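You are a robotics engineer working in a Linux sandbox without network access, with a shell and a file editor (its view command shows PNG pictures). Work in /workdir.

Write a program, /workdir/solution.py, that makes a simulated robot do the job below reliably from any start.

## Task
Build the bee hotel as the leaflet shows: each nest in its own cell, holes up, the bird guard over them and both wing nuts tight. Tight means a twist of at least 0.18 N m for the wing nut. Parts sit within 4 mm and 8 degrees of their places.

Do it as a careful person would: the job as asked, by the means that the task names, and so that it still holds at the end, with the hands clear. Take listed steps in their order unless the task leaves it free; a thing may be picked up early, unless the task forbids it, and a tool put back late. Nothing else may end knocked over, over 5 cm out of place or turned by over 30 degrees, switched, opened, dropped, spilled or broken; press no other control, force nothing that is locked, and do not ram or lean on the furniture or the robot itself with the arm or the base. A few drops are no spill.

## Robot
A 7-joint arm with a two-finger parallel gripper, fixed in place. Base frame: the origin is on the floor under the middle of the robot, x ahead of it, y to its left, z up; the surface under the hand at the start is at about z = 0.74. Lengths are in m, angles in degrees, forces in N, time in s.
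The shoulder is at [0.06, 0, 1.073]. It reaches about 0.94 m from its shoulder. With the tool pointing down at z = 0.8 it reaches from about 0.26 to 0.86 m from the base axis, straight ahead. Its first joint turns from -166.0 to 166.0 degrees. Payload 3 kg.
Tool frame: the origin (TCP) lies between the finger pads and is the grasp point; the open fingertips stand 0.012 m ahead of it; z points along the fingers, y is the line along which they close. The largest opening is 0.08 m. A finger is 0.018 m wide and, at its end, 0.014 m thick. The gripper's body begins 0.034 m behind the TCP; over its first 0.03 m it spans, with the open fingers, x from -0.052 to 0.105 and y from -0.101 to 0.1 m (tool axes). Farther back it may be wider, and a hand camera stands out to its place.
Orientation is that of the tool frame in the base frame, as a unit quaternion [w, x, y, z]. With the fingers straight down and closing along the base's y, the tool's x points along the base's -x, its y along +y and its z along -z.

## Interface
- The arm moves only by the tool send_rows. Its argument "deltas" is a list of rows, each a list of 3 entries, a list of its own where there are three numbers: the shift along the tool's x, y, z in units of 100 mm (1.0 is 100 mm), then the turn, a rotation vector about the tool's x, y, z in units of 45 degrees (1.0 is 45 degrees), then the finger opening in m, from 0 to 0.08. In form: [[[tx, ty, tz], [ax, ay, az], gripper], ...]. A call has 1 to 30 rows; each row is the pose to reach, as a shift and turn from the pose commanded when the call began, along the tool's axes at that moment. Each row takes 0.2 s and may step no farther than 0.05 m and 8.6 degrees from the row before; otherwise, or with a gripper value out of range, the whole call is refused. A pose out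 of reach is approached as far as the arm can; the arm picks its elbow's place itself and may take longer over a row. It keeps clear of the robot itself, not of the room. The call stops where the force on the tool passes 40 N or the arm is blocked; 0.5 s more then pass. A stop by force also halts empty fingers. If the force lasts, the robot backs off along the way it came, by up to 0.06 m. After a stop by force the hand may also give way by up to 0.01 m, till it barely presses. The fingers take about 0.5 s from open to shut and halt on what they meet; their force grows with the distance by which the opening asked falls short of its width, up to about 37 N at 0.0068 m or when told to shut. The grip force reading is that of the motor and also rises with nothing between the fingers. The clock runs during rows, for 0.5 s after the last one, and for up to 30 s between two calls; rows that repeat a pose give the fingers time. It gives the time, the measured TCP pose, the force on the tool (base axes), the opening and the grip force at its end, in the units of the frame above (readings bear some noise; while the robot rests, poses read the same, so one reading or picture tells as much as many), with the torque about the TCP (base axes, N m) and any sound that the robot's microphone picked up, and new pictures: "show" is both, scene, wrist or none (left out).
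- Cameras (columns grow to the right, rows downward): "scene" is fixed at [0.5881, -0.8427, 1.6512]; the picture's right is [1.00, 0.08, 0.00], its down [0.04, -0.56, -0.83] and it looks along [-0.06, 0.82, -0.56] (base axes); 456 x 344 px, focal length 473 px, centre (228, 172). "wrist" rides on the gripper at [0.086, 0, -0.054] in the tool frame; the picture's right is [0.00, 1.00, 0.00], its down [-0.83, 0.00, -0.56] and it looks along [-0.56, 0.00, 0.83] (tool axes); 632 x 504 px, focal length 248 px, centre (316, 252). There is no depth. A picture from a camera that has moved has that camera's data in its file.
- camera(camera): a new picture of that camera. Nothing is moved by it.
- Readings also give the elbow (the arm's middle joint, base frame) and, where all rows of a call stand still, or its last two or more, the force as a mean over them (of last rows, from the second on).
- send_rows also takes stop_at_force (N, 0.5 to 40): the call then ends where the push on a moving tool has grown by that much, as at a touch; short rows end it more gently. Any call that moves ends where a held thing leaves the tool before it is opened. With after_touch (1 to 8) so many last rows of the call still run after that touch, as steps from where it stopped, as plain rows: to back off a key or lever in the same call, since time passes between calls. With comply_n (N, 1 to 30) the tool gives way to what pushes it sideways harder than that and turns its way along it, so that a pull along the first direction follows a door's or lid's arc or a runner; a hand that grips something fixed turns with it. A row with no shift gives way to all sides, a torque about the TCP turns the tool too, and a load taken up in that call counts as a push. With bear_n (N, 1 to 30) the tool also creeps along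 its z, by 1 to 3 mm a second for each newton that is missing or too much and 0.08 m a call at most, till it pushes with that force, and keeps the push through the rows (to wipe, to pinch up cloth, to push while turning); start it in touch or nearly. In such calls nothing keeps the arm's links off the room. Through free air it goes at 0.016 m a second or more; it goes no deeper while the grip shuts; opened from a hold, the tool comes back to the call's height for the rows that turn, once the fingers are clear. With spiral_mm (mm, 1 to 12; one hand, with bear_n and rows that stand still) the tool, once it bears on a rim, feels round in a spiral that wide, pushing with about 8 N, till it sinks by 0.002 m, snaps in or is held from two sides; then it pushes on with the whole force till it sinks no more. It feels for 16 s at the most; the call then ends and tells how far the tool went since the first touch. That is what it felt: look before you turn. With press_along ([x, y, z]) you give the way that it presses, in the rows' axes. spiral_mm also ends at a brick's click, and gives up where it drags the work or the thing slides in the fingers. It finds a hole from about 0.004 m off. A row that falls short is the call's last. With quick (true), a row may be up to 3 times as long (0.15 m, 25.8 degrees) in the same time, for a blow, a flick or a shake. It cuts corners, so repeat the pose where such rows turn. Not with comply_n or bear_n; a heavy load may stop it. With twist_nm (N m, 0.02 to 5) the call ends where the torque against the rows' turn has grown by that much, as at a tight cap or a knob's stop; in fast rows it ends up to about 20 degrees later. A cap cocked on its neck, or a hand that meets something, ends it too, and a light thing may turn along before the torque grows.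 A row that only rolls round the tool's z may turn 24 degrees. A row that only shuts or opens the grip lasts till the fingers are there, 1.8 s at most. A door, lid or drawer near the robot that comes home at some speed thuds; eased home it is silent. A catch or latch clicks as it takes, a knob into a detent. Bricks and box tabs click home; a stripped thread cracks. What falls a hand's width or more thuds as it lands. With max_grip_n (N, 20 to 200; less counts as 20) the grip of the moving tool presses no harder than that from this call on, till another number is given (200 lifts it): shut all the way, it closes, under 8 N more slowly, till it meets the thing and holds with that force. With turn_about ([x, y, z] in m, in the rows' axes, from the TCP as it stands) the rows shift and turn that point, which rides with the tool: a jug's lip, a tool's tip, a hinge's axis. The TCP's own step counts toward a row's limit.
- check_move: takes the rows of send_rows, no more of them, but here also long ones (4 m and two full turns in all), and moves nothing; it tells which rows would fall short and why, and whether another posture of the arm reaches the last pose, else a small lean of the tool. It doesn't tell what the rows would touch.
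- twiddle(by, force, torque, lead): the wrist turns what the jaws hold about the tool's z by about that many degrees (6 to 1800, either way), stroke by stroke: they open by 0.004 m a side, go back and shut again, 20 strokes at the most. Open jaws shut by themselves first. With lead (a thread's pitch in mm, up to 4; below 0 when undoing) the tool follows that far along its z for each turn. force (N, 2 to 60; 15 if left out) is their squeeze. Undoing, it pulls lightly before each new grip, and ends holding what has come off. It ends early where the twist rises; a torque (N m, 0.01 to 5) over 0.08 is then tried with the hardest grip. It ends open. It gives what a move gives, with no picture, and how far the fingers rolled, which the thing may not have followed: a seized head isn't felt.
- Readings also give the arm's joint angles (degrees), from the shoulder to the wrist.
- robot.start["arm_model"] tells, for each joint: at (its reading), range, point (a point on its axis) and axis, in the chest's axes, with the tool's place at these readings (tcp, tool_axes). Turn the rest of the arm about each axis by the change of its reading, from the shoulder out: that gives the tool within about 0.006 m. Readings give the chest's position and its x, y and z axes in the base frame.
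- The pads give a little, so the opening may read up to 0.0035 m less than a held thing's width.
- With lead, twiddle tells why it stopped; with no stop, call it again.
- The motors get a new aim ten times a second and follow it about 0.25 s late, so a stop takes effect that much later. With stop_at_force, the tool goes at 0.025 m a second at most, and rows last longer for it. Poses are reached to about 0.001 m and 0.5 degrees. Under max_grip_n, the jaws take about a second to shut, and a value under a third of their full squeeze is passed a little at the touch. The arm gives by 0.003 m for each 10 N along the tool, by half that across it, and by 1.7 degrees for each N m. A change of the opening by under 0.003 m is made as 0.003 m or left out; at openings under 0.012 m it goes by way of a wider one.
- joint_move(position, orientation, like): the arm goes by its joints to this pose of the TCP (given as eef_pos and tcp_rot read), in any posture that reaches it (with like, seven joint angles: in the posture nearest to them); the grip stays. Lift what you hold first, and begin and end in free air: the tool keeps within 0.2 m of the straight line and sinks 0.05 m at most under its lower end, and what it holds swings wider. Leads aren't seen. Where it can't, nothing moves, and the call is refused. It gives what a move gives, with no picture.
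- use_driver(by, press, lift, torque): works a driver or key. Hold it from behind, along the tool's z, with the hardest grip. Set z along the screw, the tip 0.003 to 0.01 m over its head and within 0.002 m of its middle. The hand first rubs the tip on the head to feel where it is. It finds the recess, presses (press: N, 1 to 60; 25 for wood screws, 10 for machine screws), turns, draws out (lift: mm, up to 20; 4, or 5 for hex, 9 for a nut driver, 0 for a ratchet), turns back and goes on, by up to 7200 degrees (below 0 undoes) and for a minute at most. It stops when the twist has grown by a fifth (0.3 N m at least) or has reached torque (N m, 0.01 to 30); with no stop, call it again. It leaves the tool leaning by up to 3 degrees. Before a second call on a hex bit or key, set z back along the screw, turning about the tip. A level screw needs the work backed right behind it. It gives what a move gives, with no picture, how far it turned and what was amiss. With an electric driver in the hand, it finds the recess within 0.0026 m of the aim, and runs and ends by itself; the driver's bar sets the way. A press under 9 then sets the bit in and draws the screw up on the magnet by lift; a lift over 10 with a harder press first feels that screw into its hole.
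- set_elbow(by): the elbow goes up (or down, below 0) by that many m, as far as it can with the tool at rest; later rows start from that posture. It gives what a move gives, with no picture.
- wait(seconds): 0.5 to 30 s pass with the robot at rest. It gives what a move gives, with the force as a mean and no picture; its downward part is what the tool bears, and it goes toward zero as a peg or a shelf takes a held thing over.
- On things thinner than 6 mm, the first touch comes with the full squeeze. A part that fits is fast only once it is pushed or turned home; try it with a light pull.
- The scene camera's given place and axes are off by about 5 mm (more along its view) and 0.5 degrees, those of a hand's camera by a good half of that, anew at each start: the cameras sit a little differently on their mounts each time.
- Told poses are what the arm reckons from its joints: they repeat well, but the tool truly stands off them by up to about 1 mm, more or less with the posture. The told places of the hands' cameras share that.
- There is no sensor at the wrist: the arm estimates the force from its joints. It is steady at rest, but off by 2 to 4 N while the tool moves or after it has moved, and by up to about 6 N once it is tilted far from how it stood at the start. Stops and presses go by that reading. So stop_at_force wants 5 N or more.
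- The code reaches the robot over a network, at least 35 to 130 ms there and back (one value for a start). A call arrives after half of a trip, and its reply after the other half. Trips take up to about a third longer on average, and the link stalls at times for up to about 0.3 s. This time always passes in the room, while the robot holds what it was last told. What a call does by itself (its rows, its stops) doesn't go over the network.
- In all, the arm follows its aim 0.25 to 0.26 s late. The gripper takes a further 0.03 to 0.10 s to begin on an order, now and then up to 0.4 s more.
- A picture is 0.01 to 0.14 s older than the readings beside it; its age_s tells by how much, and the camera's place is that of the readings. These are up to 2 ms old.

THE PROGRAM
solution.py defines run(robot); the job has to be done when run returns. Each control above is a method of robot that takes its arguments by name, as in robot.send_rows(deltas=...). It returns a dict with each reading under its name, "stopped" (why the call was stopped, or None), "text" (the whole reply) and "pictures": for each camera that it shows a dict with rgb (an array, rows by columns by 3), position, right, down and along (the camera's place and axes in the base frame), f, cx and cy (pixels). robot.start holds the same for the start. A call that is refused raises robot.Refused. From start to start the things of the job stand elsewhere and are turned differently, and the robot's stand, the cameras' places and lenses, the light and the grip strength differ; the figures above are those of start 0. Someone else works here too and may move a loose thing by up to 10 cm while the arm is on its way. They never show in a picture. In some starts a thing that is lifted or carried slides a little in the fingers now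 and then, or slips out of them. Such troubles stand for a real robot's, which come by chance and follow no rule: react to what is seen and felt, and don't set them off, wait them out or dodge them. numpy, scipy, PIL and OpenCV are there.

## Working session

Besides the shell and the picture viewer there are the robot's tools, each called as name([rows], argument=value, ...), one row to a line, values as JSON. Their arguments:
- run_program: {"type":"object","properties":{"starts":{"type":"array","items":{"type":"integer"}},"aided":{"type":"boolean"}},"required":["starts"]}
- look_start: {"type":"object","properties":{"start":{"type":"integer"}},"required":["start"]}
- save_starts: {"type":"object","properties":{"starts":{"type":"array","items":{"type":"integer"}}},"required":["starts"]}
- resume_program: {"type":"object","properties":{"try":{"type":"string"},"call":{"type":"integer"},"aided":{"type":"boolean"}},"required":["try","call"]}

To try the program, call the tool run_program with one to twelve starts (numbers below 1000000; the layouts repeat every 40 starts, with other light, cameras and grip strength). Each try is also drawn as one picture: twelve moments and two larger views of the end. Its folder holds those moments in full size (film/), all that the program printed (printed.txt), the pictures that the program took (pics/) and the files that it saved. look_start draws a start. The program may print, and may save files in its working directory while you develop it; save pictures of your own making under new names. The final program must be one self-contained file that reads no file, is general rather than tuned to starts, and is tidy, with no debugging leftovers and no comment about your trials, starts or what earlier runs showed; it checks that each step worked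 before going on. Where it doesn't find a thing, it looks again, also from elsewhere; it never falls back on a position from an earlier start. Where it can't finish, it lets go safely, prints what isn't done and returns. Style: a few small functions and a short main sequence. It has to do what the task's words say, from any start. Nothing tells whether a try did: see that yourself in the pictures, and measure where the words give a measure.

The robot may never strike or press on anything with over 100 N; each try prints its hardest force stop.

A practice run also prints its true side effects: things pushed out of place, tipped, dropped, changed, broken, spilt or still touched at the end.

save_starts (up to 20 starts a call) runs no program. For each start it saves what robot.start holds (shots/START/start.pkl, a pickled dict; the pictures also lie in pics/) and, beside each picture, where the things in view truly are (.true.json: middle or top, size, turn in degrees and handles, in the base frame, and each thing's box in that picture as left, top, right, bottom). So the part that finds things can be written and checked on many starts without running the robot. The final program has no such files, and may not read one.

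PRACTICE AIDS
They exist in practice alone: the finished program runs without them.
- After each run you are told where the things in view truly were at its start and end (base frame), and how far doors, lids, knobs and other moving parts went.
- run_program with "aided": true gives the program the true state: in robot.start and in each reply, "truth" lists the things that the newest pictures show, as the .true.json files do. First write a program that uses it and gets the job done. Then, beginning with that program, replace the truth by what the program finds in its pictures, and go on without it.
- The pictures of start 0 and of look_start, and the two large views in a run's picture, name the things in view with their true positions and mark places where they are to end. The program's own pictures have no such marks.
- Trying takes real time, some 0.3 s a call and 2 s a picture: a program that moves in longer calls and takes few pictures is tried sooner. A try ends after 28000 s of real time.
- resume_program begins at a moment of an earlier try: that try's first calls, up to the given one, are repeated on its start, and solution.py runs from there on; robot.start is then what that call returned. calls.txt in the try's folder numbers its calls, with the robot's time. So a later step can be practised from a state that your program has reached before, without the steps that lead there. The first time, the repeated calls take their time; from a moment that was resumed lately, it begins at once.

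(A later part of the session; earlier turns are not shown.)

```bash
cd /workdir; cat src/a_geometry.py src/b_arm.py src/c_shapes.py
```

```text
"""Builds the bee hotel of the leaflet with a wrist camera and edge models of its parts.

Lengths are in mm and angles in degrees; poses are 4 x 4 matrices.
"""
from contextlib import suppress
from dataclasses import dataclass
from functools import cached_property, lru_cache
from itertools import product

import cv2
import numpy as np
from scipy.spatial.distance import cdist
from scipy.spatial.transform import Rotation

TABLE = 740.0
UP = np.array([0.0, 0.0, 1.0])


# ---------------------------------------------------------------- geometry

def frame(axes=np.eye(3), origin=(0, 0, 0)):
    pose = np.eye(4)
    pose[:3, :3], pose[:3, 3] = axes, origin
    return pose


def shift(x=0.0, y=0.0, z=0.0):
    return frame(origin=(x, y, z))


def turn(x=0.0, y=0.0, z=0.0):
    return frame(cv2.Rodrigues(np.radians([x, y, z]))[0])


def nudge(six):
    return shift(*six[:3]) @ turn(*six[3:])


def inverse(pose):
    return frame(pose[:3, :3].T, -pose[:3, :3].T @ pose[:3, 3])


def apply(pose, points):
    return np.asarray(points, float) @ pose[:3, :3].T + pose[:3, 3]


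def six_of(pose):
    return np.r_[pose[:3, 3], Rotation.from_matrix(pose[:3, :3]).as_rotvec(degrees=True)]


def norm(vectors):
    return np.linalg.norm(vectors, axis=-1)


def unit(vectors):
    return vectors / (norm(vectors)[..., None] + 1e-12)


def cross(a, b):
    return np.array([a[1] * b[2] - a[2] * b[1], a[2] * b[0] - a[0] * b[2], a[0] * b[1] - a[1] * b[0]])


def bearing(vector):
    return np.degrees(np.arctan2(vector[1], vector[0]))


def heading(degrees):
    return np.array([np.cos(np.radians(degrees)), np.sin(np.radians(degrees)), 0.0])


def wrap(degrees, low=-180.0):
    return (degrees - low) % 360 + low


def angle_about(axis, start, end):
    return np.degrees(np.arctan2(cross(start, end) @ axis, start @ end))


def spot(pose):
    return pose[:3, 3]


def apart(a, b):
    """The level distance between two poses."""
    return norm(a[:2, 3] - b[:2, 3])


def standing(x, y, z, yaw):
    return shift(x, y, z) @ turn(z=yaw)


def pointing(yaw, pitch=0.0):
    """The hand's axes: fingers down, the camera behind them, and raised by the pitch."""
    return turn(z=yaw) @ turn(y=180) @ turn(y=pitch)


# ---------------------------------------------------------------- the arm

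SHOULDER = np.array([60.0, 0.0, 1073.0])
UPPER_ARM, FOREARM = 326.6, 392.8
CAMERA = frame([[0, -0.8266, -0.5629], [1, 0, 0], [0, -0.5629, 0.8266]], (86, 0, -54))
OPEN = 80.0


class Trouble(Exception):
    """A step did not go as planned."""


def posture(hand):
    """The joint angles for a pose of the hand, and the places of knuckle, wrist and elbow."""
    fingers = hand[:3, 2]
    knuckle = spot(hand) - 207 * fingers - SHOULDER
    fore = unit(knuckle * [1, 1, 0])
    for _ in range(6):
        across = unit(fore - (fore @ fingers) * fingers)
        wrist = knuckle - 88 * across
        out, rise = unit(wrist * [1, 1, 0]), np.arcsin(wrist[2] / norm(wrist))
        span = np.clip(norm(wrist), 150, UPPER_ARM + FOREARM - 0.5)
        upper = rise + np.arccos((UPPER_ARM**2 + span**2 - FOREARM**2) / (2 * UPPER_ARM * span))
        lower = rise - np.arccos((FOREARM**2 + span**2 - UPPER_ARM**2) / (2 * FOREARM * span)) - 0.211
        fore = out * np.cos(lower) + [0, 0, np.sin(lower)]
    joints = [bearing(out), 75.4 - np.degrees(upper), 0.0, np.degrees(upper - lower) + 14.6,
              angle_about(fore, cross(UP, out), unit(cross(fore, fingers))),
              np.degrees(np.arccos(fore @ fingers)), wrap(angle_about(fingers, -across, hand[:3, 0]), -225)]
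    elbow = UPPER_ARM * (out * np.cos(upper) + UP * np.sin(upper))
    return np.array(joints), np.array([knuckle, wrist, elbow]) + SHOULDER


def strain(hand):
    """How far a pose lies outside the arm's comfortable range; below 0 it lies inside."""
    joints, links = posture(hand)
    span = norm(links[1] - SHOULDER)
    return max(span - 711, 255 - span, joints[1] - 92, abs(joints[4]) - 120,
               7 - joints[5], joints[5] - 165, joints[6] - 100, -190 - joints[6], abs(polar(hand)[5] - 45) - 150)


def polar(hand):
    """Radius, azimuth and height of the hand about the shoulder, its two leans and its spin."""
    reach = spot(hand) - SHOULDER
    local = turn(z=-bearing(reach)) @ hand
    lean = unit(cross(local[:3, 2], UP)) * np.degrees(np.arccos(np.clip(-local[2, 2], -1, 1)))
    spin = wrap(bearing(-(turn(*-lean) @ local)[:3, 0]), -135)
    return np.array([norm(reach[:2]), bearing(reach), hand[2, 3], lean[0], lean[1], spin])


def from_polar(radius, azimuth, height, lean_x, lean_y, spin):
    return standing(*SHOULDER[:2], height, azimuth) @ shift(radius) @ turn(lean_x, lean_y) @ pointing(spin)


def route(start, goal, stride=40.0):
    """Poses that swing round the shoulder to the goal and keep the wrist within its range."""
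    a, b = polar(start), polar(goal)
    change = b - a
    way = norm([change[0], np.radians(change[1]) * max(a[0], b[0]), change[2]])
    swing = abs(change[1] + change[5]) + norm(change[3:5]) + abs(change[1]) * max(norm(a[3:5]), norm(b[3:5])) / 57
    count = int(max(way / stride, swing / 8, -change[2] / 14)) + 1
    return [from_polar(*(a + change * (k + 1) / count)) for k in range(count)]


def camera_pose(picture):
    axes = Rotation.from_matrix(np.c_[picture["right"], picture["down"], picture["along"]])
    return frame(axes.as_matrix(), 1000 * np.asarray(picture["position"]))


class Arm:
    """Sends rows and keeps track of the hand's pose, its opening and its camera's mount."""

    def __init__(self, robot):
        self.robot, self.mount, self.aim = robot, CAMERA, OPEN
        self.note(robot.start)
        told = camera_pose(robot.start["pictures"]["wrist"]) @ inverse(CAMERA)
        self.bias = shift(*(spot(self.pose) - spot(told)))

    def note(self, reply, goal=None):
        axes = Rotation.from_quat(np.roll(reply["tcp_rot"], -1)).as_matrix()
        self.reply, self.gap = reply, 1000 * reply["opening"]
        arrived = goal is not None and not reply["stopped"] and "out of reach" not in reply["text"]
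        self.pose = goal if arrived else frame(axes, 1000 * np.asarray(reply["eef_pos"]))
        return arrived

    def send(self, poses, **options):
        """Runs through the poses; tells whether the last one was reached."""
        for first in range(0, len(poses), 22):
            batch = poses[first:first + 22]
            steps = [six_of(inverse(self.pose) @ pose) for pose in batch]
            rows = [[list(step[:3] / 100), list(step[3:] / 45), self.aim / 1000] for step in steps]
            if not self.note(self.robot.send_rows(deltas=rows, **options), batch[-1]):
                if "left the tool" in self.reply["text"]:
                    raise Trouble("a part slipped out of the fingers")
                return False
        return True

    def go(self, *goals):
        """Moves through free air and comes to rest."""
        poses = [self.pose]
        for goal in goals:
            if abs(goal - poses[-1]).max() > 1e-3:
                poses += route(poses[-1], goal) + [goal]
        if not self.send(poses[1:] + poses[-1:]):
            raise Trouble(f"the arm did not arrive ({self.reply['stopped'] or 'out of reach'})")

    def unwind(self, goal):
        """Goes to a pose by the joints, into the posture that the routes are planned for."""
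        quaternion = np.roll(Rotation.from_matrix(goal[:3, :3]).as_quat(), 1)
        self.note(self.robot.joint_move(position=list(spot(goal) / 1000), orientation=list(quaternion), like=list(posture(goal)[0])))

    def feel(self, goal, force=8.0, stride=5.0):
        """Moves slowly; tells whether the goal was reached without a touch."""
        return self.send(route(self.pose, goal, stride), stop_at_force=force)

    def roll(self, degrees, sink=0.0, stride=12.0, **options):
        """Turns about the fingers' axis; tells whether the whole turn was made."""
        shares = np.linspace(0, 1, 2 + int(abs(degrees) / stride))
        return self.send([self.pose @ nudge(share * np.array([0, 0, sink, 0, 0, degrees])) for share in (*shares[1:], 1)], **options)

    def twist_at_rest(self):
        self.note(self.robot.wait(seconds=0.6), self.pose)
        return self.reply["wrist_torque"][2]

    def grip(self, opening):
        self.aim = min(opening, OPEN)
        self.send([self.pose] * 2)

    def look(self):
        picture = self.robot.camera(camera="wrist")["pictures"]["wrist"]
        self.pose = self.bias @ camera_pose(picture) @ inverse(CAMERA)
        return View(picture, self)


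# ---------------------------------------------------------------- shapes

def circle(x, y, radius, count=16):
    return np.array([[x, y] + radius * heading(a)[:2] for a in np.arange(count) * 360 / count])


def rectangle(x0, x1, y0, y1):
    return np.array([(x0, y0), (x1, y0), (x1, y1), (x0, y1)], float)


def beads(a, b, step, least=2):
    count = max(least, int(norm(np.subtract(b, a)) / step))
    return np.add(a, np.outer((np.arange(count) + 0.5) / count, np.subtract(b, a)))


class Shape:
    """A thing in its own frame: convex bodies, the edges that show, and points on its skin."""

    def __init__(self, step=5.0, least=2):
        self.step, self.least, self.firsts, self.corners, self.rods, self.bores = step, least, [], [], [], []
        self.planes, self.edges, self.skin = np.zeros((0, 4)), np.zeros((0, 6)), np.zeros((0, 3))
        self.opaque = slice(None)

    def stroke(self, a, b):
        points = beads(a, b, self.step, self.least)
        return np.c_[points, np.tile(unit(np.subtract(b, a)), (len(points), 1))]

    def line(self, *corners):
        self.edges = np.vstack([self.edges, *(self.stroke(a, b) for a, b in zip(corners, corners[1:]))])

    def loop(self, outline, z):
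        self.line(*[(x, y, z) for x, y in [*outline, outline[0]]])

    def ring(self, x, y, z, radius):
        out = circle(0, 0, 1, max(8, int(6.3 * radius / self.step)))
        rim = np.c_[[x, y] + radius * out, np.full(len(out), z), -out[:, 1], out[:, 0], np.zeros(len(out))]
        self.edges = np.vstack([self.edges, rim])

    def bore(self, x, y, z, radius):
        self.bores.append((x, y, z, radius))
        self.ring(x, y, z, radius)

    def prism(self, outline, low, high, lined=False):
        outline = np.array(outline, float)
        sides = np.roll(outline, -1, 0) - outline
        normals = unit(sides[:, ::-1] * [1, -1])
        normals *= np.sign(normals[0] @ (outline[0] - outline.mean(0)))
        walls = np.c_[normals, np.zeros(len(sides)), -(normals * outline).sum(1)]
        self.firsts.append(len(self.planes))
        self.corners.append(np.array([(x, y, z) for x, y in outline for z in (low, high)]))
        self.planes = np.vstack([self.planes, walls, (0, 0, 1, -high), (0, 0, -1, low)])
        rim = np.vstack([outline, *(beads(a, a + side, 5, 0) for a, side in zip(outline, sides))])
        layers = [np.c_[rim, np.full(len(rim), z)] for z in np.linspace(high, low, 2 + int((high - low) / 12))]
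        grid = np.mgrid[rim[:, 0].min():rim[:, 0].max():8, rim[:, 1].min():rim[:, 1].max():8].reshape(2, -1).T
        lid = grid[(grid @ normals.T + walls[:, 3]).max(1) < -2]
        self.skin = np.vstack([self.skin, *layers, np.c_[lid, np.full(len(lid), high)]])
        if lined:
            self.loop(outline, low)
            self.loop(outline, high)
            for x, y in outline if high - low > 10 else []:
                self.line((x, y, low), (x, y, high))
        return self

    def box(self, x0, x1, y0, y1, low, high, lined=False):
        return self.prism(rectangle(x0, x1, y0, y1), low, high, lined)

    def rod(self, x, y, radius, low, high):
        self.rods.append((x, y, radius, low, high))
        return self.prism(circle(x, y, radius), low, high)

    def turned(self, pose):
        self.planes, self.skin = self.planes @ inverse(pose), apply(pose, self.skin)
        self.edges = np.hstack([apply(pose, self.edges[:, :3]), apply(pose, self.edges[:, 3:])])
        self.corners = [apply(pose, corners) for corners in self.corners]
        return self

    @cached_property
    def middle(self):
        return (self.skin.min(0) + self.skin.max(0)) / 2

    def gaps(self, points):
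        """How far each point lies outside the shape; below 0 it lies inside."""
        heights = self.planes[:, :3] @ points.T + self.planes[:, 3:]
        return np.min([body.max(0) for body in np.split(heights, self.firsts[1:])], 0)

    def hides(self, points, eye, margin):
        """Which points are out of the eye's sight behind the shape, swollen by the margin."""
        heights = self.planes[:, :3] @ points.T + self.planes[:, 3:] - margin
        slopes = self.planes[:, :3] @ (eye - points).T + 1e-9
        enter = np.maximum.reduceat(np.where(slopes < 0, -heights / slopes, 0), self.firsts)
        leave = np.minimum.reduceat(np.where(slopes > 0, -heights / slopes, 1), self.firsts)
        return (np.maximum(enter, 0) < np.minimum(leave, 1))[self.opaque].any(0)

    def contour(self, eye):
        """Points and directions of the edges that face the eye."""
        edges = [self.edges]
        for x, y, radius, low, high in self.rods:
            sight = eye[:2] - (x, y)
            for side in (-1, 1) if norm(sight) > radius else ():
                graze = bearing(sight) + side * np.degrees(np.arccos(radius / norm(sight)))
                foot = (x, y, 0) + radius * heading(graze)
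                edges.append(self.stroke(foot + low * UP, foot + high * UP))
        edges = np.vstack(edges)
        return edges[~self.hides(edges[:, :3], eye, -0.15)]


def fingers_shape(opening):
    fingers = Shape().box(-21, 21, -102, 102, -60, -34)
    for side in (-1, 1):
        fingers.box(-9, 9, side * opening / 2, side * (opening / 2 + 14), -10, 12)
        fingers.box(-10.5, 10.5, side * (opening / 2 + 6), side * (opening / 2 + 27), -34, -10)
    return fingers


@lru_cache(None)
def hand_shape(opening):
    hand = fingers_shape(opening).box(-32, 32, -102, 102, -110, -60).box(-50, 50, -50, 50, -270, -105)
    return hand.box(-53, 0, -17, 17, -82, -43).box(0, 75, -7, 7, -100, -62).box(70, 108, -13, 13, -85, -46)


def case_shape():
    case = Shape().box(-96, 96, -67, 59, 0, 12)
    case.line((-96, 57, 82), (-96, -67, 82), (96, -67, 82), (96, 57, 82))
    case.line((-96, 45, 0), (-96, -67, 0), (96, -67, 0), (96, 45, 0))
    case.line((-84, 67, 82), (84, 67, 82))
    for s in (-1, 1):
        case.box(s * 89, s * 96, -67, 59, 0, 82).box(-89, 89, s * 60, s * 67, 0, 82).rod(0, s * 61, 2.8, 82, 147)
        case.ring(0, s * 61, 149, 2.1)
        case.line((s * 96, -67, 0), (s * 96, -67, 82))
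        case.prism([(0, 137.8), (s * 110, 60.9), (s * 110, 49.3), (0, 125.8)], 0, 94)
        case.line((0, 137.8, 94), (s * 110, 60.9, 94), (s * 110, 49.3, 94), (0, 125.8, 94))
        case.line((0, 137.8, 0), (s * 110, 60.9, 0), (s * 110, 60.9, 94))
        case.box(-25.7, 25.7, s * 55, s * 60, 12, 82).line((-24, s * 55, 82), (24, s * 55, 82))
        for t in (-1, 1):
            case.box(s * 84, s * 89, t * 3.3, t * 60, 12, 82).box(s * 32.3, s * 84, t * 55, t * 60, 12, 82)
            case.line((s * 84, t * 5, 82), (s * 84, t * 55, 82), (s * 34, t * 55, 82))
    return case


def divider_shape(length, slots, low, high):
    divider = Shape(5, 6).box(-length / 2, length / 2, -3, 3, *((0, low) if low else (high, 70)))
    ends = [-length / 2, *(slot + side * 3.4 for slot in slots for side in (-1, 1)), length / 2]
    for x0, x1 in zip(ends[::2], ends[1::2]):
        divider.box(x0, x1, -3, 3, low, high)
        divider.loop(rectangle(x0 + 2 * (x0 > ends[0]), x1 - 2 * (x1 < ends[-1]), -3, 3), 70 if low else 0)
    divider.loop(rectangle(ends[0], ends[-1], -3, 3), 0 if low else 70)
    for x, y in product(ends, (-3, 3)):
        divider.line(*[(x, y, z) for z in ((0, 70) if abs(x) == length / 2 else (low, high))])
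    return divider


def block_shape(rows, pitch, radius):
    block = Shape(3).box(-25, 25, -25, 25, 0, 90, lined=True)
    for x, y in product((np.arange(rows) - (rows - 1) / 2) * pitch, repeat=2):
        block.bore(x, y, 90, radius)
    return block


def round_shape(radius, height, rings, bores=(), step=3):
    shape = Shape(step).rod(0, 0, radius, 0, height)
    for z, r in rings:
        shape.ring(0, 0, z, r)
    for x, y, r in bores:
        shape.bore(x, y, height, r)
    return shape


def log_shape():
    log = round_shape(25, 90, [(0, 25), (90, 23.3)], [(0, 0, 2.6)])
    log.bores += [(x, y, 90, 2.6) for x, y in circle(0, 0, 13.5, 6)]
    return log


def spacer_shape():
    spacer = Shape(1.5).rod(0, 0, 6.5, 1.3, 36.7)
    for z, sunk in ((0, 1.3), (38, 36.7)):
        spacer.ring(0, 0, z, 6.5)
        spacer.ring(0, 0, z, 4.45)
        spacer.bore(0, 0, sunk, 3.25)
    return spacer


def guard_shape():
    guard = Shape(4).box(-9, 9, -61, 61, 0, 15.7)
    for s in (-1, 1):
        guard.box(s * 88, s * 96, -67, 67, 0, 4.5).box(-96, 96, s * 59, s * 67, 0, 4.5).rod(0, s * 61, 11, 4.5, 15.7)
        guard.ring(0, s * 61, 15.7, 11)
        guard.bore(0, s * 61, 15.7, 3.3)
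        guard.line((s * 9, -54, 15.7), (s * 9, 54, 15.7))
        for x, y in ((96, 67), (88, 59)):
            guard.line((s * 12, -y, 4.5), (s * x, -y, 4.5), (s * x, y, 4.5), (s * 12, y, 4.5))
    guard.opaque = slice(len(guard.firsts))
    return guard.box(-88, 88, -59, 59, 2, 3.5)


def nut_shape():
    nut = round_shape(8.5, 12.3, [(0, 8.5), (12.3, 8.5)], [(0, 0, 3)], step=2)
    for s in (-1, 1):
        nut.box(s * 6, s * 16, -2, 2, 11, 15).box(s * 12, s * 18.5, -2, 2, 12, 22)
        nut.loop(rectangle(s * 12, s * 18.5, -2, 2), 22)
    return nut


def board_shape():
    board = Shape(6).box(-100, 160, -146, 23, 0, 15, lined=True)
    for x, y, half in ((0, 0, 83), (-28, -62, 54), (-28, -120, 54)):
        for side in (-1, 1):
            board.box(x - half, x + half, y + side * 3.3, y + side * 10, 15, 27.5)
            board.line((x - half, y + side * 10, 27.5), (x + half, y + side * 10, 27.5))
    return board.box(68, 72, -64, -60, 15, 27).box(68, 72, -122, -118, 15, 27)


def leaflet_shape():
    leaflet = Shape(12).box(-214, 214, 0, 306, -4, 0)
    leaflet.loop(rectangle(-214, 214, 0, 306), 0)
    return leaflet.turned(turn(x=60)).box(-214, 214, 7, 50, 0, 10).box(-190, 190, 80, 190, 20, 120)
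```

```bash
cd /workdir; cat src/d_vision.py src/e_parts.py src/f_search.py
```

```text
# ---------------------------------------------------------------- seeing

def sample(image, pixels):
    """The image's values at a grid of (column, row) places."""
    return cv2.remap(image, np.asarray(pixels, np.float32), None, cv2.INTER_LINEAR)


class View:
    """A wrist picture with its edge slopes and its colours relative to the table's."""

    def __init__(self, picture, arm):
        self.arm, self.hand, self.fingers = arm, arm.pose, fingers_shape(arm.gap)
        self.focal, self.centre = picture["f"], np.array([picture["cx"], picture["cy"]]) - 0.5
        self.image = cv2.GaussianBlur(np.asarray(picture["rgb"], np.float32), None, 0.6)
        self.slopes = [cv2.Scharr(self.image, -1, *order) / 32 for order in ((1, 0), (0, 1))]

    @property
    def camera(self):
        return self.hand @ self.arm.mount

    def pixels(self, seen):
        return seen[..., :2] / np.maximum(seen[..., 2:], 1) * self.focal + self.centre

    @cached_property
    def tint(self):
        """Log brightness, redness and blueness of each pixel, all 0 on the bare table."""
        red, green, blue = np.moveaxis(self.image, 2, 0)
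        teal = (green > 1.13 * red) & (blue > 0.95 * red) & (green > 0.92 * blue) & (green > 50)
        table = np.median(self.image[teal], 0) if teal.mean() > 0.01 else np.array([100, 135, 125])
        return np.float32(np.log((self.image + 8) / (table + 8)) @ [[1 / 3, 1, 0], [1 / 3, -1, -1], [1 / 3, 0, 1]])

    @cached_property
    def steepness(self):
        """A weight for each pixel ahead of the fingers that is 1 where it looks straight down."""
        rows, columns = np.indices(self.image.shape[:2])
        rays = unit(np.dstack([columns - self.centre[0], rows - self.centre[1], np.full(rows.shape, self.focal)]))
        return np.float32(np.maximum(-rays @ self.camera[2, :3], 0) ** 8 * (rows < 318))

    def sight_of(self, point):
        return sample(self.steepness, [[self.pixels(apply(inverse(self.camera), point))]])[0, 0]

    @cached_property
    def ridges(self):
        """For eight directions, how much each pixel looks like an edge across that direction."""
        across, down = self.slopes
        xx, xy, yy = (np.einsum("ijk,ijk->ij", a, b) for a, b in ((across, across), (across, down), (down, down)))
        strength, angle = np.sqrt(xx + yy), np.arctan2(2 * xy, xx - yy)
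        strength /= strength + 12
        ridges = [strength * np.maximum(np.cos(angle - k * np.pi / 4), 0) ** 2 for k in range(8)]
        return np.stack([cv2.GaussianBlur(cv2.dilate(ridge, np.ones((2, 2))), None, 0.8) for ridge in ridges])

    def shows(self, points, others):
        """Which points lie in the picture and are hidden neither by the fingers nor by other things."""
        pixels, eye = self.pixels(apply(inverse(self.camera), points)), spot(self.camera)
        keep = (pixels > 4).all(1) & (pixels < (627, 460)).all(1)
        for blocker, place, margin in [(self.fingers, self.hand, 1.0), *((t.shape, t.pose, -0.5) for t in others)]:
            keep[keep] = ~blocker.hides(apply(inverse(place), points[keep]), apply(inverse(place), eye), margin)
        return keep

    def trace(self, shape, pose, pivot, others):
        """A shape's visible edge points: their pixels, their normals, and how fast the pixels move
        with a nudge of the shape about the pivot and with a nudge of the camera."""
        eye, to_camera = spot(self.camera), inverse(self.camera)
        edges = shape.contour(apply(inverse(pose), eye))
        points, tangents = apply(pose, edges[:, :3]), edges[:, 3:] @ (to_camera @ pose)[:3, :3].T
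        keep = self.shows(points, others)
        seen, arms = apply(to_camera, points[keep]), apply(inverse(pivot), points[keep])
        lens = np.zeros((len(seen), 2, 3))
        lens[:, [0, 1], [0, 1]], lens[:, :, 2] = 1, -seen[:, :2] / seen[:, 2:]
        lens *= self.focal / seen[:, 2, None, None]
        normals = unit(np.einsum("nij,nj->ni", lens, tangents[keep]))[:, ::-1] * [1, -1]
        shifts = lens @ (to_camera @ pivot)[:3, :3]
        turns, swings = np.radians(np.cross(arms[:, None], shifts)), np.radians(np.cross(seen[:, None], lens))
        return self.pixels(seen), normals, np.dstack([shifts, turns, -lens, -swings])

    def offsets(self, pixels, normals, reach):
        """How far along each normal the nearest strong edge lies, and how strong it is."""
        steps = np.arange(-reach - 0.5, reach + 0.6, 0.5)
        across, down = (sample(slope, pixels[:, None] + steps[:, None] * normals[:, None]) for slope in self.slopes)
        slopes = norm(across * normals[:, 0, None, None] + down * normals[:, 1, None, None])
        before, here, after = slopes[:, :-2], slopes[:, 1:-1], slopes[:, 2:]
        peaks = here * (here >= before) * (here > after)
        best = np.arange(len(pixels)), (peaks * np.exp(-(steps[1:-1] / reach) ** 2)).argmax(1)
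        bend = np.minimum(before[best] - 2 * here[best] + after[best], -1e-6)
        return steps[1:-1][best[1]] + np.clip(0.25 * (before[best] - after[best]) / bend, -0.5, 0.5), peaks[best]


def coarse_step(traces, slack):
    """The nudge within the slack that lays the most edge points on edges of their direction."""
    dice, best = np.random.default_rng(0), np.zeros(6)
    for spread in (1.0, 0.4, 0.15):
        tries = np.vstack([best, best + dice.uniform(-spread, spread, (int(300 + 1500 * spread), 6)) * slack])
        scores = []
        for view, pixels, normals, rates in traces:
            some = dice.permutation(len(pixels))[:400 // len(traces)]
            places = np.rint(pixels[some, :, None] + rates[some, :, :6] @ tries.T).astype(int)
            way = np.rint(np.arctan2(normals[some, 1], normals[some, 0]) * 8 / np.pi).astype(int) % 8
            scores.append(view.ridges[way[:, None], places[:, 1].clip(0, 503), places[:, 0].clip(0, 631)])
        best = tries[np.argmax(np.vstack(scores).mean(0) - 0.01 * ((tries / slack) ** 2).sum(1))]
    return best


def fine_step(traces, reach, slack, moved):
    """The robust least-squares nudge onto the nearest edges, and the share of points that it lays on one."""
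    rows = np.vstack([np.einsum("ni,nij->nj", normals, rates) for _, _, normals, rates in traces]) * slack
    misses, strengths = np.hstack([view.offsets(pixels, normals, reach) for view, pixels, normals, _ in traces])
    step = np.zeros(12)
    for _ in range(6):
        weights = np.clip(strengths / 12 - 0.15, 0, 1) / (1 + ((misses - rows @ step) / (0.3 * reach)) ** 2)
        step = np.linalg.solve(rows.T * weights @ rows + np.eye(12), rows.T @ (weights * misses) - moved / slack)
    return step * slack, ((abs(misses - rows @ step) < 0.8) & (strengths > 4)).mean()


def fit(shape, pose, views, slack, others=(), pivot=None):
    """Lays a shape's edges on those in the views. The slack bounds its nudge about the pivot, and that
    of the camera's mount if it has twelve numbers. Gives the pose and the share of edges that were met."""
    pivot = standing(*apply(pose, shape.middle), bearing(pose[:3, 0])) if pivot is None else pivot
    reaches = (2.5, 1.5, 1.5) if len(slack) == 6 else (5, 4, 3, 2, 1.5, 1.5)
    slack, moved, share = np.r_[slack, np.zeros(12 - len(slack))] + 1e-6, np.zeros(12), 0.0
    start = inverse(pivot) @ pose
    for reach in (None, *reaches):
        traces = [(view, *view.trace(shape, pose, pivot, others)) for view in views]
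        traces = [trace for trace in traces if len(trace[1]) > 11]
        if not traces:
            return pose, 0.0
        if reach:
            step, share = fine_step(traces, reach, slack, moved)
        else:
            step = np.r_[coarse_step(traces, slack[:6]), np.zeros(6)]
        moved += step
        pose = pivot @ nudge(moved[:6]) @ start
        views[0].arm.mount = views[0].arm.mount @ nudge(step[6:])
    return pose, share


def tightest_fit(shape, pose, views, slacks, others, pivot=None):
    """The fit with the first slack, unless a wider one meets clearly more edges."""
    best, merit = pose, 0.0
    for rank, slack in enumerate(slacks):
        if merit < 0.9 - 0.1 * rank:
            fitted, share = fit(shape, pose, views, slack, others, pivot)
            if share - 0.1 * rank > merit:
                best, merit = fitted, share - 0.1 * rank
    return best, merit


# ---------------------------------------------------------------- the parts

@dataclass
class Rest:
    """A way to lie: the pose on a support, the height and tints of the face seen from above, the turn
    after which that face looks the same, the heights of likely supports, turns that the face can't tell,
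    and how much its brightness varies."""
    attitude: np.ndarray
    face: float
    tint: tuple
    period: float
    levels: tuple = (0,)
    unseen_turns: tuple = (0,)
    shading: float = 0.28


@dataclass(eq=False)
class Kind:
    """A sort of thing: its ways to lie, its grasps with their widths, its poses that count as one,
    how far it may be off an upright sighting as a rule and after a fall, attitudes that it passes
    through to be stood up, and how far above its place it may be let go."""
    name: str
    shape: Shape
    rests: list
    grasps: tuple = ()
    twins: tuple = ()
    slack: tuple = (6, 6, 0, 0, 0, 4)
    upsets: tuple = ()
    perches: tuple = ()
    drop: int = 33


@dataclass(eq=False)
class Thing:
    """A thing that was seen, its pose in the case once it is built in, and the hand's poses in tries to pick it."""
    kind: Kind
    pose: np.ndarray
    seat: np.ndarray = None
    lost: bool = False
    tries: tuple = ()

    @property
    def shape(self):
        return self.kind.shape

    @property
    def skin(self):
        return apply(self.pose, self.shape.skin)

    @property
    def middle(self):
        return apply(self.pose, self.shape.middle)

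    @property
    def fallen(self):
        return bool(self.pose[2, 2] < 0.97)


def upright(*details, **more):
    return Rest(np.eye(4), *details, **more)


def lying(radius, face, tint, *details, **more):
    return Rest(shift(z=radius) @ turn(x=90), face, tint, 180, *details, **more)


def flipped(height):
    return shift(z=height) @ turn(x=180)


def spins(step):
    return [turn(z=yaw) for yaw in range(0, 360, step)]


def grasps(width, places, pitches=(0,), yaw=0):
    return [(shift(*place) @ pointing(yaw, pitch), width) for place, pitch in product(places, pitches)]


def nest(name, shape, rests, step):
    by_top = grasps(50, [(0, 0, 85)], (0, -15, 15, -30, 30, -38, 38, -45, 45))
    by_side = grasps(50, [(-5, 0, z) for z in (45, 20, 70)], (90, 75, 105))
    ways = [(end @ grasp, width) for end in (np.eye(4), flipped(90)) for grasp, width in by_top + by_side]
    return Kind(name, shape, rests, ways, spins(step))


def block(name, rows, pitch, radius, tint):
    side = np.add(tint, (-0.15, 0.05, -0.05))
    return nest(name, block_shape(rows, pitch, radius), [upright(90, tint, 90), lying(25, 50, side, (0,), (0, 180))], 90)


def divider(name, shape, tint, offset):
    end = shape.skin[:, 0].max()
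    rests = [upright(70, tint, 180, (0, 15)), lying(3, 6, tint, (0, 20), (0, 180))]
    by_top = grasps(6, [(-offset, 0, 63), (offset, 0, 63)], (0, -15, 15))
    by_corner = grasps(6, [(end - 10, 0, 60)], (37, 45, 53)) + grasps(6, [(10 - end, 0, 60)], (-37, -45, -53))
    by_edges = [(shift(x, 8, 35) @ turn(x=-90) @ pointing(yaw, pitch), 70)
                for x, yaw, pitch in product(np.linspace(12 - end, end - 12, 4), (0, 180), (0, 37, 45, 52))]
    return Kind(name, shape, rests, by_top + by_corner + by_edges, spins(180),
                upsets=[(16, 6, 3, 12, 3, 4)], perches=[shift(z=end) @ turn(y=90)], drop=7)


STEEL = (0.43, 0.29, 0.02)
BRASS = ((0.02, 0.43, -0.66), (0.33, 0.3, -0.38), (0.46, 0.25, -0.08))
CASE = Kind("case", case_shape(), [upright(94, (-0.23, 0.97, -0.17), 360)], slack=(8, 8, 6, 0, 0, 4))
LEAFLET = Kind("leaflet", leaflet_shape(), [upright(10, (0.5, 0.3, 0.0), 180, (0,), (0, 180))], slack=(25, 25, 0, 0, 0, 4))
BOARD = Kind("divider board", board_shape(), [upright(15, (-0.5, 0.58, -0.25), 180, (0,), (0, 180))])
LONG = divider("long divider", divider_shape(176, (-29, 29), 35, 70), (0.46, 0.34, -0.16), 43)
SHORT = divider("short divider", divider_shape(118.5, (0,), 0, 35), (0.38, 0.43, -0.27), 16)
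SPACER = Kind("spacer", spacer_shape(), [upright(38, STEEL, 1, (0, 4, 15)), lying(6.5, 8, STEEL, (0, 4, 15))],
              grasps(13, [(0, 0, 34)], (0, -15, 15, -30, 30)) + grasps(13, [(0, 0, 29)], (-90, -75, -60, -45, 45, 60, 75, 90))
              + [(shift(z=19) @ turn(x=90) @ pointing(0), 38)],
              spins(15) + [flipped(38) @ spin for spin in spins(15)], (6, 6, 2, 0, 0, 4))
GREY = block("grey nest block", 2, 32, 3.8, (0.29, 0.31, -0.03))
PALE = block("pale nest block", 3, 16.5, 3.5, (0.34, 0.44, -0.29))
BROWN = block("brown nest block", 4, 12, 2.3, (-0.13, 0.56, -0.27))
RED = block("red nest block", 5, 9, 2.3, (-0.14, 0.94, -0.31))
LOG = nest("nest log", log_shape(), [upright(90, (0.46, 0.36, -0.16), 60), lying(25, 32, (-0.88, 0.55, -0.23), (0,), (0, 180), 0.4)], 15)
LOG.grasps += grasps(50, [(0, 0, 95)], (0, -15, 15))
REED = nest("reed bundle", round_shape(25, 75, [(0, 25), (75, 25), (85, 24.2)]).rod(0, 0, 24.2, 75, 85).prism(circle(0, 0, 14), 85, 90),
            [upright(86, (-0.05, 0.44, -0.42), 1, shading=0.7), lying(25, 32, (-0.18, 0.0, -0.55), (0,), (0, 180))], 15)
NESTS = (GREY, PALE, BROWN, RED, LOG, REED)
GUARD = Kind("bird guard", guard_shape(), [upright(5.7, (-0.19, 0.59, -0.27), 180)],
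             grasps(18, [(0, y, 18) for y in (0, -25, 25)], (0, -15, 15, -30, 30), 90), spins(180))
NUT = Kind("wing nut", nut_shape(), [upright(12.3, BRASS, 1, (0, 15, 21), range(0, 180, 30))],
           grasps(17, [(0, 0, 15.5)]) + grasps(37, [(0, 0, 17)], (-52, -45, 45, 52), 90), spins(180), (6, 6, 0, 0, 0, 15), drop=7)


# ---------------------------------------------------------------- finding

def likeness(view, rest, known):
    """Per pixel: how like the face's tint it is, and its weight, which is nil on taller known things."""
    weight = view.steepness.copy()
    for thing in known:
        for corners in (apply(thing.pose, corners) for corners in thing.shape.corners):
            if corners[:, 2].max() > TABLE + rest.levels[-1] + rest.face + 3:
                hull = cv2.convexHull(np.int32(view.pixels(apply(inverse(view.camera), corners)).clip(-9999, 9999)))
                cv2.fillConvexPoly(weight, hull, 0)
                cv2.polylines(weight, [hull], True, 0, 5)
    spread = np.float32([rest.shading, 0.14, 0.13])
    unlike = np.min([(((view.tint - tint) / spread) ** 2).sum(2) for tint in np.atleast_2d(np.float32(rest.tint))], 0)
    return np.dstack([np.exp(-unlike / 2) * weight, weight])


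def ground_map(views, layers, height, centre, cells, grain):
    """The weighted mean of the views' layers on a level plane."""
    x, y = centre[:2] - grain * cells
    plane = np.array([[grain, 0, x], [0, grain, y], [0, 0, height], [0, 0, 1]])
    total = 0
    for view, layer in zip(views, layers):
        lens = np.array([[view.focal, 0, view.centre[0]], [0, view.focal, view.centre[1]], [0, 0, 1]])
        total += cv2.warpPerspective(layer, lens @ inverse(view.camera)[:3] @ plane, (2 * cells + 1,) * 2,
                                     flags=cv2.WARP_INVERSE_MAP | cv2.INTER_LINEAR)
    return total[..., 0] / (total[..., 1] + 1e-3)


def stencil(shape, rest, centre, cells, grain):
    """Weights that compare a thing's face with its holes and its surroundings."""
    plane = np.mgrid[-cells:cells + 1, -cells:cells + 1][::-1].reshape(2, -1).T * grain + centre[:2]
    points = apply(inverse(rest.attitude), np.c_[plane, np.full(len(plane), rest.face - 1.5)])
    gaps, holes = shape.gaps(points), np.zeros(len(points), bool)
    for x, y, z, radius in shape.bores:
        holes |= (norm(points[:, :2] - (x, y)) < radius - 0.4) & (abs(z - rest.face) < 2)
    parts = [(gaps < 0) & ~holes, (gaps > 0.5) & (gaps < 3 * grain), holes]
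    face, *rims = [part / part.sum() for part in parts if part.any()]
    return np.float32(face - np.mean(rims, 0)).reshape(2 * cells + 1, -1)


def sightings(shape, rest, views, known, centre, radius):
    """Likely poses of a shape that lies in the given way, with the contrast of its face at each."""
    skin = apply(rest.attitude, shape.skin)
    face = skin[abs(skin[:, 2] - rest.face) < 7] * [1, 1, 0]
    centred = (face.min(0) + face.max(0)) / 2
    size = norm(face - centred).max()
    grain = max(1.5, size / 55)
    half, cells = int(size / grain) + 4, int((radius + size) / grain)
    weights, layers = stencil(shape, rest, centred, half, grain), [likeness(view, rest, known) for view in views]
    for level in rest.levels:
        ground = ground_map(views, layers, TABLE + level + rest.face, centre, cells, grain)
        best, best_yaw = np.zeros_like(ground), np.zeros_like(ground)
        for yaw in np.arange(0, rest.period, max(4, 250 / size)):
            turned = cv2.warpAffine(weights, cv2.getRotationMatrix2D((half, half), -yaw, 1), weights.shape)
            contrast = cv2.filter2D(ground, -1, turned)
            best_yaw[contrast > best] = yaw
            best = np.maximum(best, contrast)
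        for _ in range(6):
            _, contrast, _, (column, row) = cv2.minMaxLoc(best)
            cv2.circle(best, (column, row), int(np.clip(size, 15, 30) / grain), 0, -1)
            x, y = centre[:2] + grain * (np.array([column, row]) - cells)
            if contrast > 0.12:
                for yaw in best_yaw[row, column] + np.array(rest.unseen_turns):
                    yield standing(x, y, TABLE + level, yaw) @ shift(*-centred) @ rest.attitude, contrast


def strange_ridges(view, known):
    """A view's ridges without those of the known things, once widened and once sharp."""
    ridges = view.ridges.copy()
    for thing in known:
        pixels, normals, _ = view.trace(thing.shape, thing.pose, thing.pose, [other for other in known if other is not thing])
        for (pixel, normal), beside in product(zip(pixels, normals), (-1, 0, 1)):
            along = 4 * normal[::-1] * [1, -1]
            cv2.line(ridges[(round(bearing(normal) / 22.5) + beside) % 8], np.int32(pixel - along), np.int32(pixel + along), 0, 4)
    ridges = [np.maximum(ridge - cv2.blur(ridge, (21, 21)), 0) for ridge in ridges]
    return [np.stack([cv2.GaussianBlur(cv2.dilate(ridge, np.ones((size, size))), None, size / 2) for ridge in ridges])
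            for size in (5, 1)]


def ridge_scores(edges, places, turns, views, ridges):
    """For many poses at once, how well the edge points lie on ridges of their direction."""
    total, axes = 0, np.float32(turns.as_matrix())
    for view, ridge in zip(views, ridges):
        to_camera = np.float32(inverse(view.camera))
        local = np.swapaxes(to_camera[:3, :3] @ axes, 1, 2)
        seen, tangents = edges[:, :3] @ local + np.float32(apply(to_camera, places))[:, None], edges[:, 3:] @ local
        pixels, along = view.pixels(seen).astype(int), tangents - seen * tangents[..., 2:] / seen[..., 2:]
        way = np.rint(np.arctan2(along[..., 1], along[..., 0]) * 8 / np.pi + 4).astype(int) % 8
        total += np.sqrt(ridge[way, pixels[..., 1].clip(0, 503), pixels[..., 0].clip(0, 631)].mean(1))
    return total


def tumbles(shape, views, known, centre, batch=8000):
    """Likely poses of a shape that came to rest near a place in any attitude, by a narrowing random search."""
    dice = np.random.default_rng(0)
    edges = np.float32(dice.permutation(shape.contour(np.array([1000, 700, 1000])))[:60] - np.r_[shape.middle, 0, 0, 0])
    wide, sharp = zip(*(strange_ridges(view, known) for view in views))
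    places = np.c_[dice.normal(centre[:2], 60, (50 * batch, 2)), TABLE + dice.uniform(0, 140, 50 * batch)]
    turns = Rotation.from_quat(dice.normal(size=(len(places), 4)))
    scores = [ridge_scores(edges, places[k:k + batch], turns[k:k + batch], views, wide) for k in range(0, len(places), batch)]
    keep = np.argsort(-np.concatenate(scores))[:batch // 3]
    for spread in np.geomspace(10, 1.5, 15):
        parents = np.repeat(keep, 2 * batch // len(keep))
        steps = dice.normal(0, spread, (len(parents), 6)) * (dice.random((len(parents), 6)) < 0.5)
        steps[::len(parents) // len(keep)] = 0
        places, turns = places[parents] + steps[:, :3], turns[parents] * Rotation.from_rotvec(steps[:, 3:], degrees=True)
        scores = ridge_scores(edges, places, turns, views, wide if spread > 4 else sharp).reshape(len(keep), -1)
        heirs = np.arange(len(keep)) * scores.shape[1] + scores.argmax(1)
        keep = heirs[np.argsort(-scores.max(1))[:int(0.72 * len(keep))]]
    return [frame(turns[k].as_matrix(), places[k]) @ end @ shift(*-shape.middle) for k in keep for end in (np.eye(4), turn(x=180))]


def overlaps(shape, pose, known):
    core = apply(pose, np.vstack([(corners + corners.mean(0)) / 2 for corners in shape.corners]))
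    return any((thing.shape.gaps(apply(inverse(thing.pose), core)) < 0).mean() > 0.15 for thing in known)


def table_outline(views, centre):
    bare = Rest(np.eye(4), 0, (0, 0, 0), 1)
    ground = ground_map(views, [likeness(view, bare, []) for view in views], TABLE, centre, 200, 4)
    outlines, _ = cv2.findContours(np.uint8(ground > 0.4), cv2.RETR_EXTERNAL, cv2.CHAIN_APPROX_SIMPLE)
    return np.float32(centre[:2] + 4 * (cv2.convexHull(max(outlines, key=cv2.contourArea))[:, 0] - 200))


def inside(outline, point):
    return cv2.pointPolygonTest(outline, (float(point[0]), float(point[1])), True)


def find(kind, views, known, table, centre, radius):
    """The most convincing thing of a kind, besides the known ones, that the views show near a place."""
    best, found = 0.1, None
    for rest in kind.rests:
        for pose, contrast in sightings(kind.shape, rest, views, known, centre, radius):
            if inside(table, spot(pose)) < -40 or (kind is LEAFLET and apply(inverse(pose), SHOULDER)[1] > 0):
                continue
            nearest = sorted(views, key=lambda view: -view.sight_of(spot(pose)))[:8 if kind is LEAFLET else 3]
            slacks = [kind.slack, *kind.upsets] if rest is kind.rests[0] or kind is SPACER else [(10, 10, 0, 0, 0, 6), (8, 8, 10, 12, 12, 5)]
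            pose, share = tightest_fit(kind.shape, pose, nearest, slacks, known)
            LOGF.append((kind.name, rest is kind.rests[0], pose, contrast, share, overlaps(kind.shape, pose, known)))
            if share > 0.48 and contrast * share**2 > best and not overlaps(kind.shape, pose, known):
                best, found = contrast * share**2, Thing(kind, pose)
        if best > 0.25:
            break
        best = max(best, 0.13 * (kind is not SPACER))
    for pose in tumbles(kind.shape, views, known, centre) if best < 0.25 and radius < 300 and kind.grasps else []:
        pose, share = fit(kind.shape, pose, views, (6, 6, 6, 5, 5, 5), known)
        LOGF.append((kind.name, None, pose, 0.5, share, overlaps(kind.shape, pose, known)))
        if share > 0.66 and 0.5 * share**2 > best and not overlaps(kind.shape, pose, known):
            best, found = 0.5 * share**2, Thing(kind, pose)
    return found

LOGF = []
```

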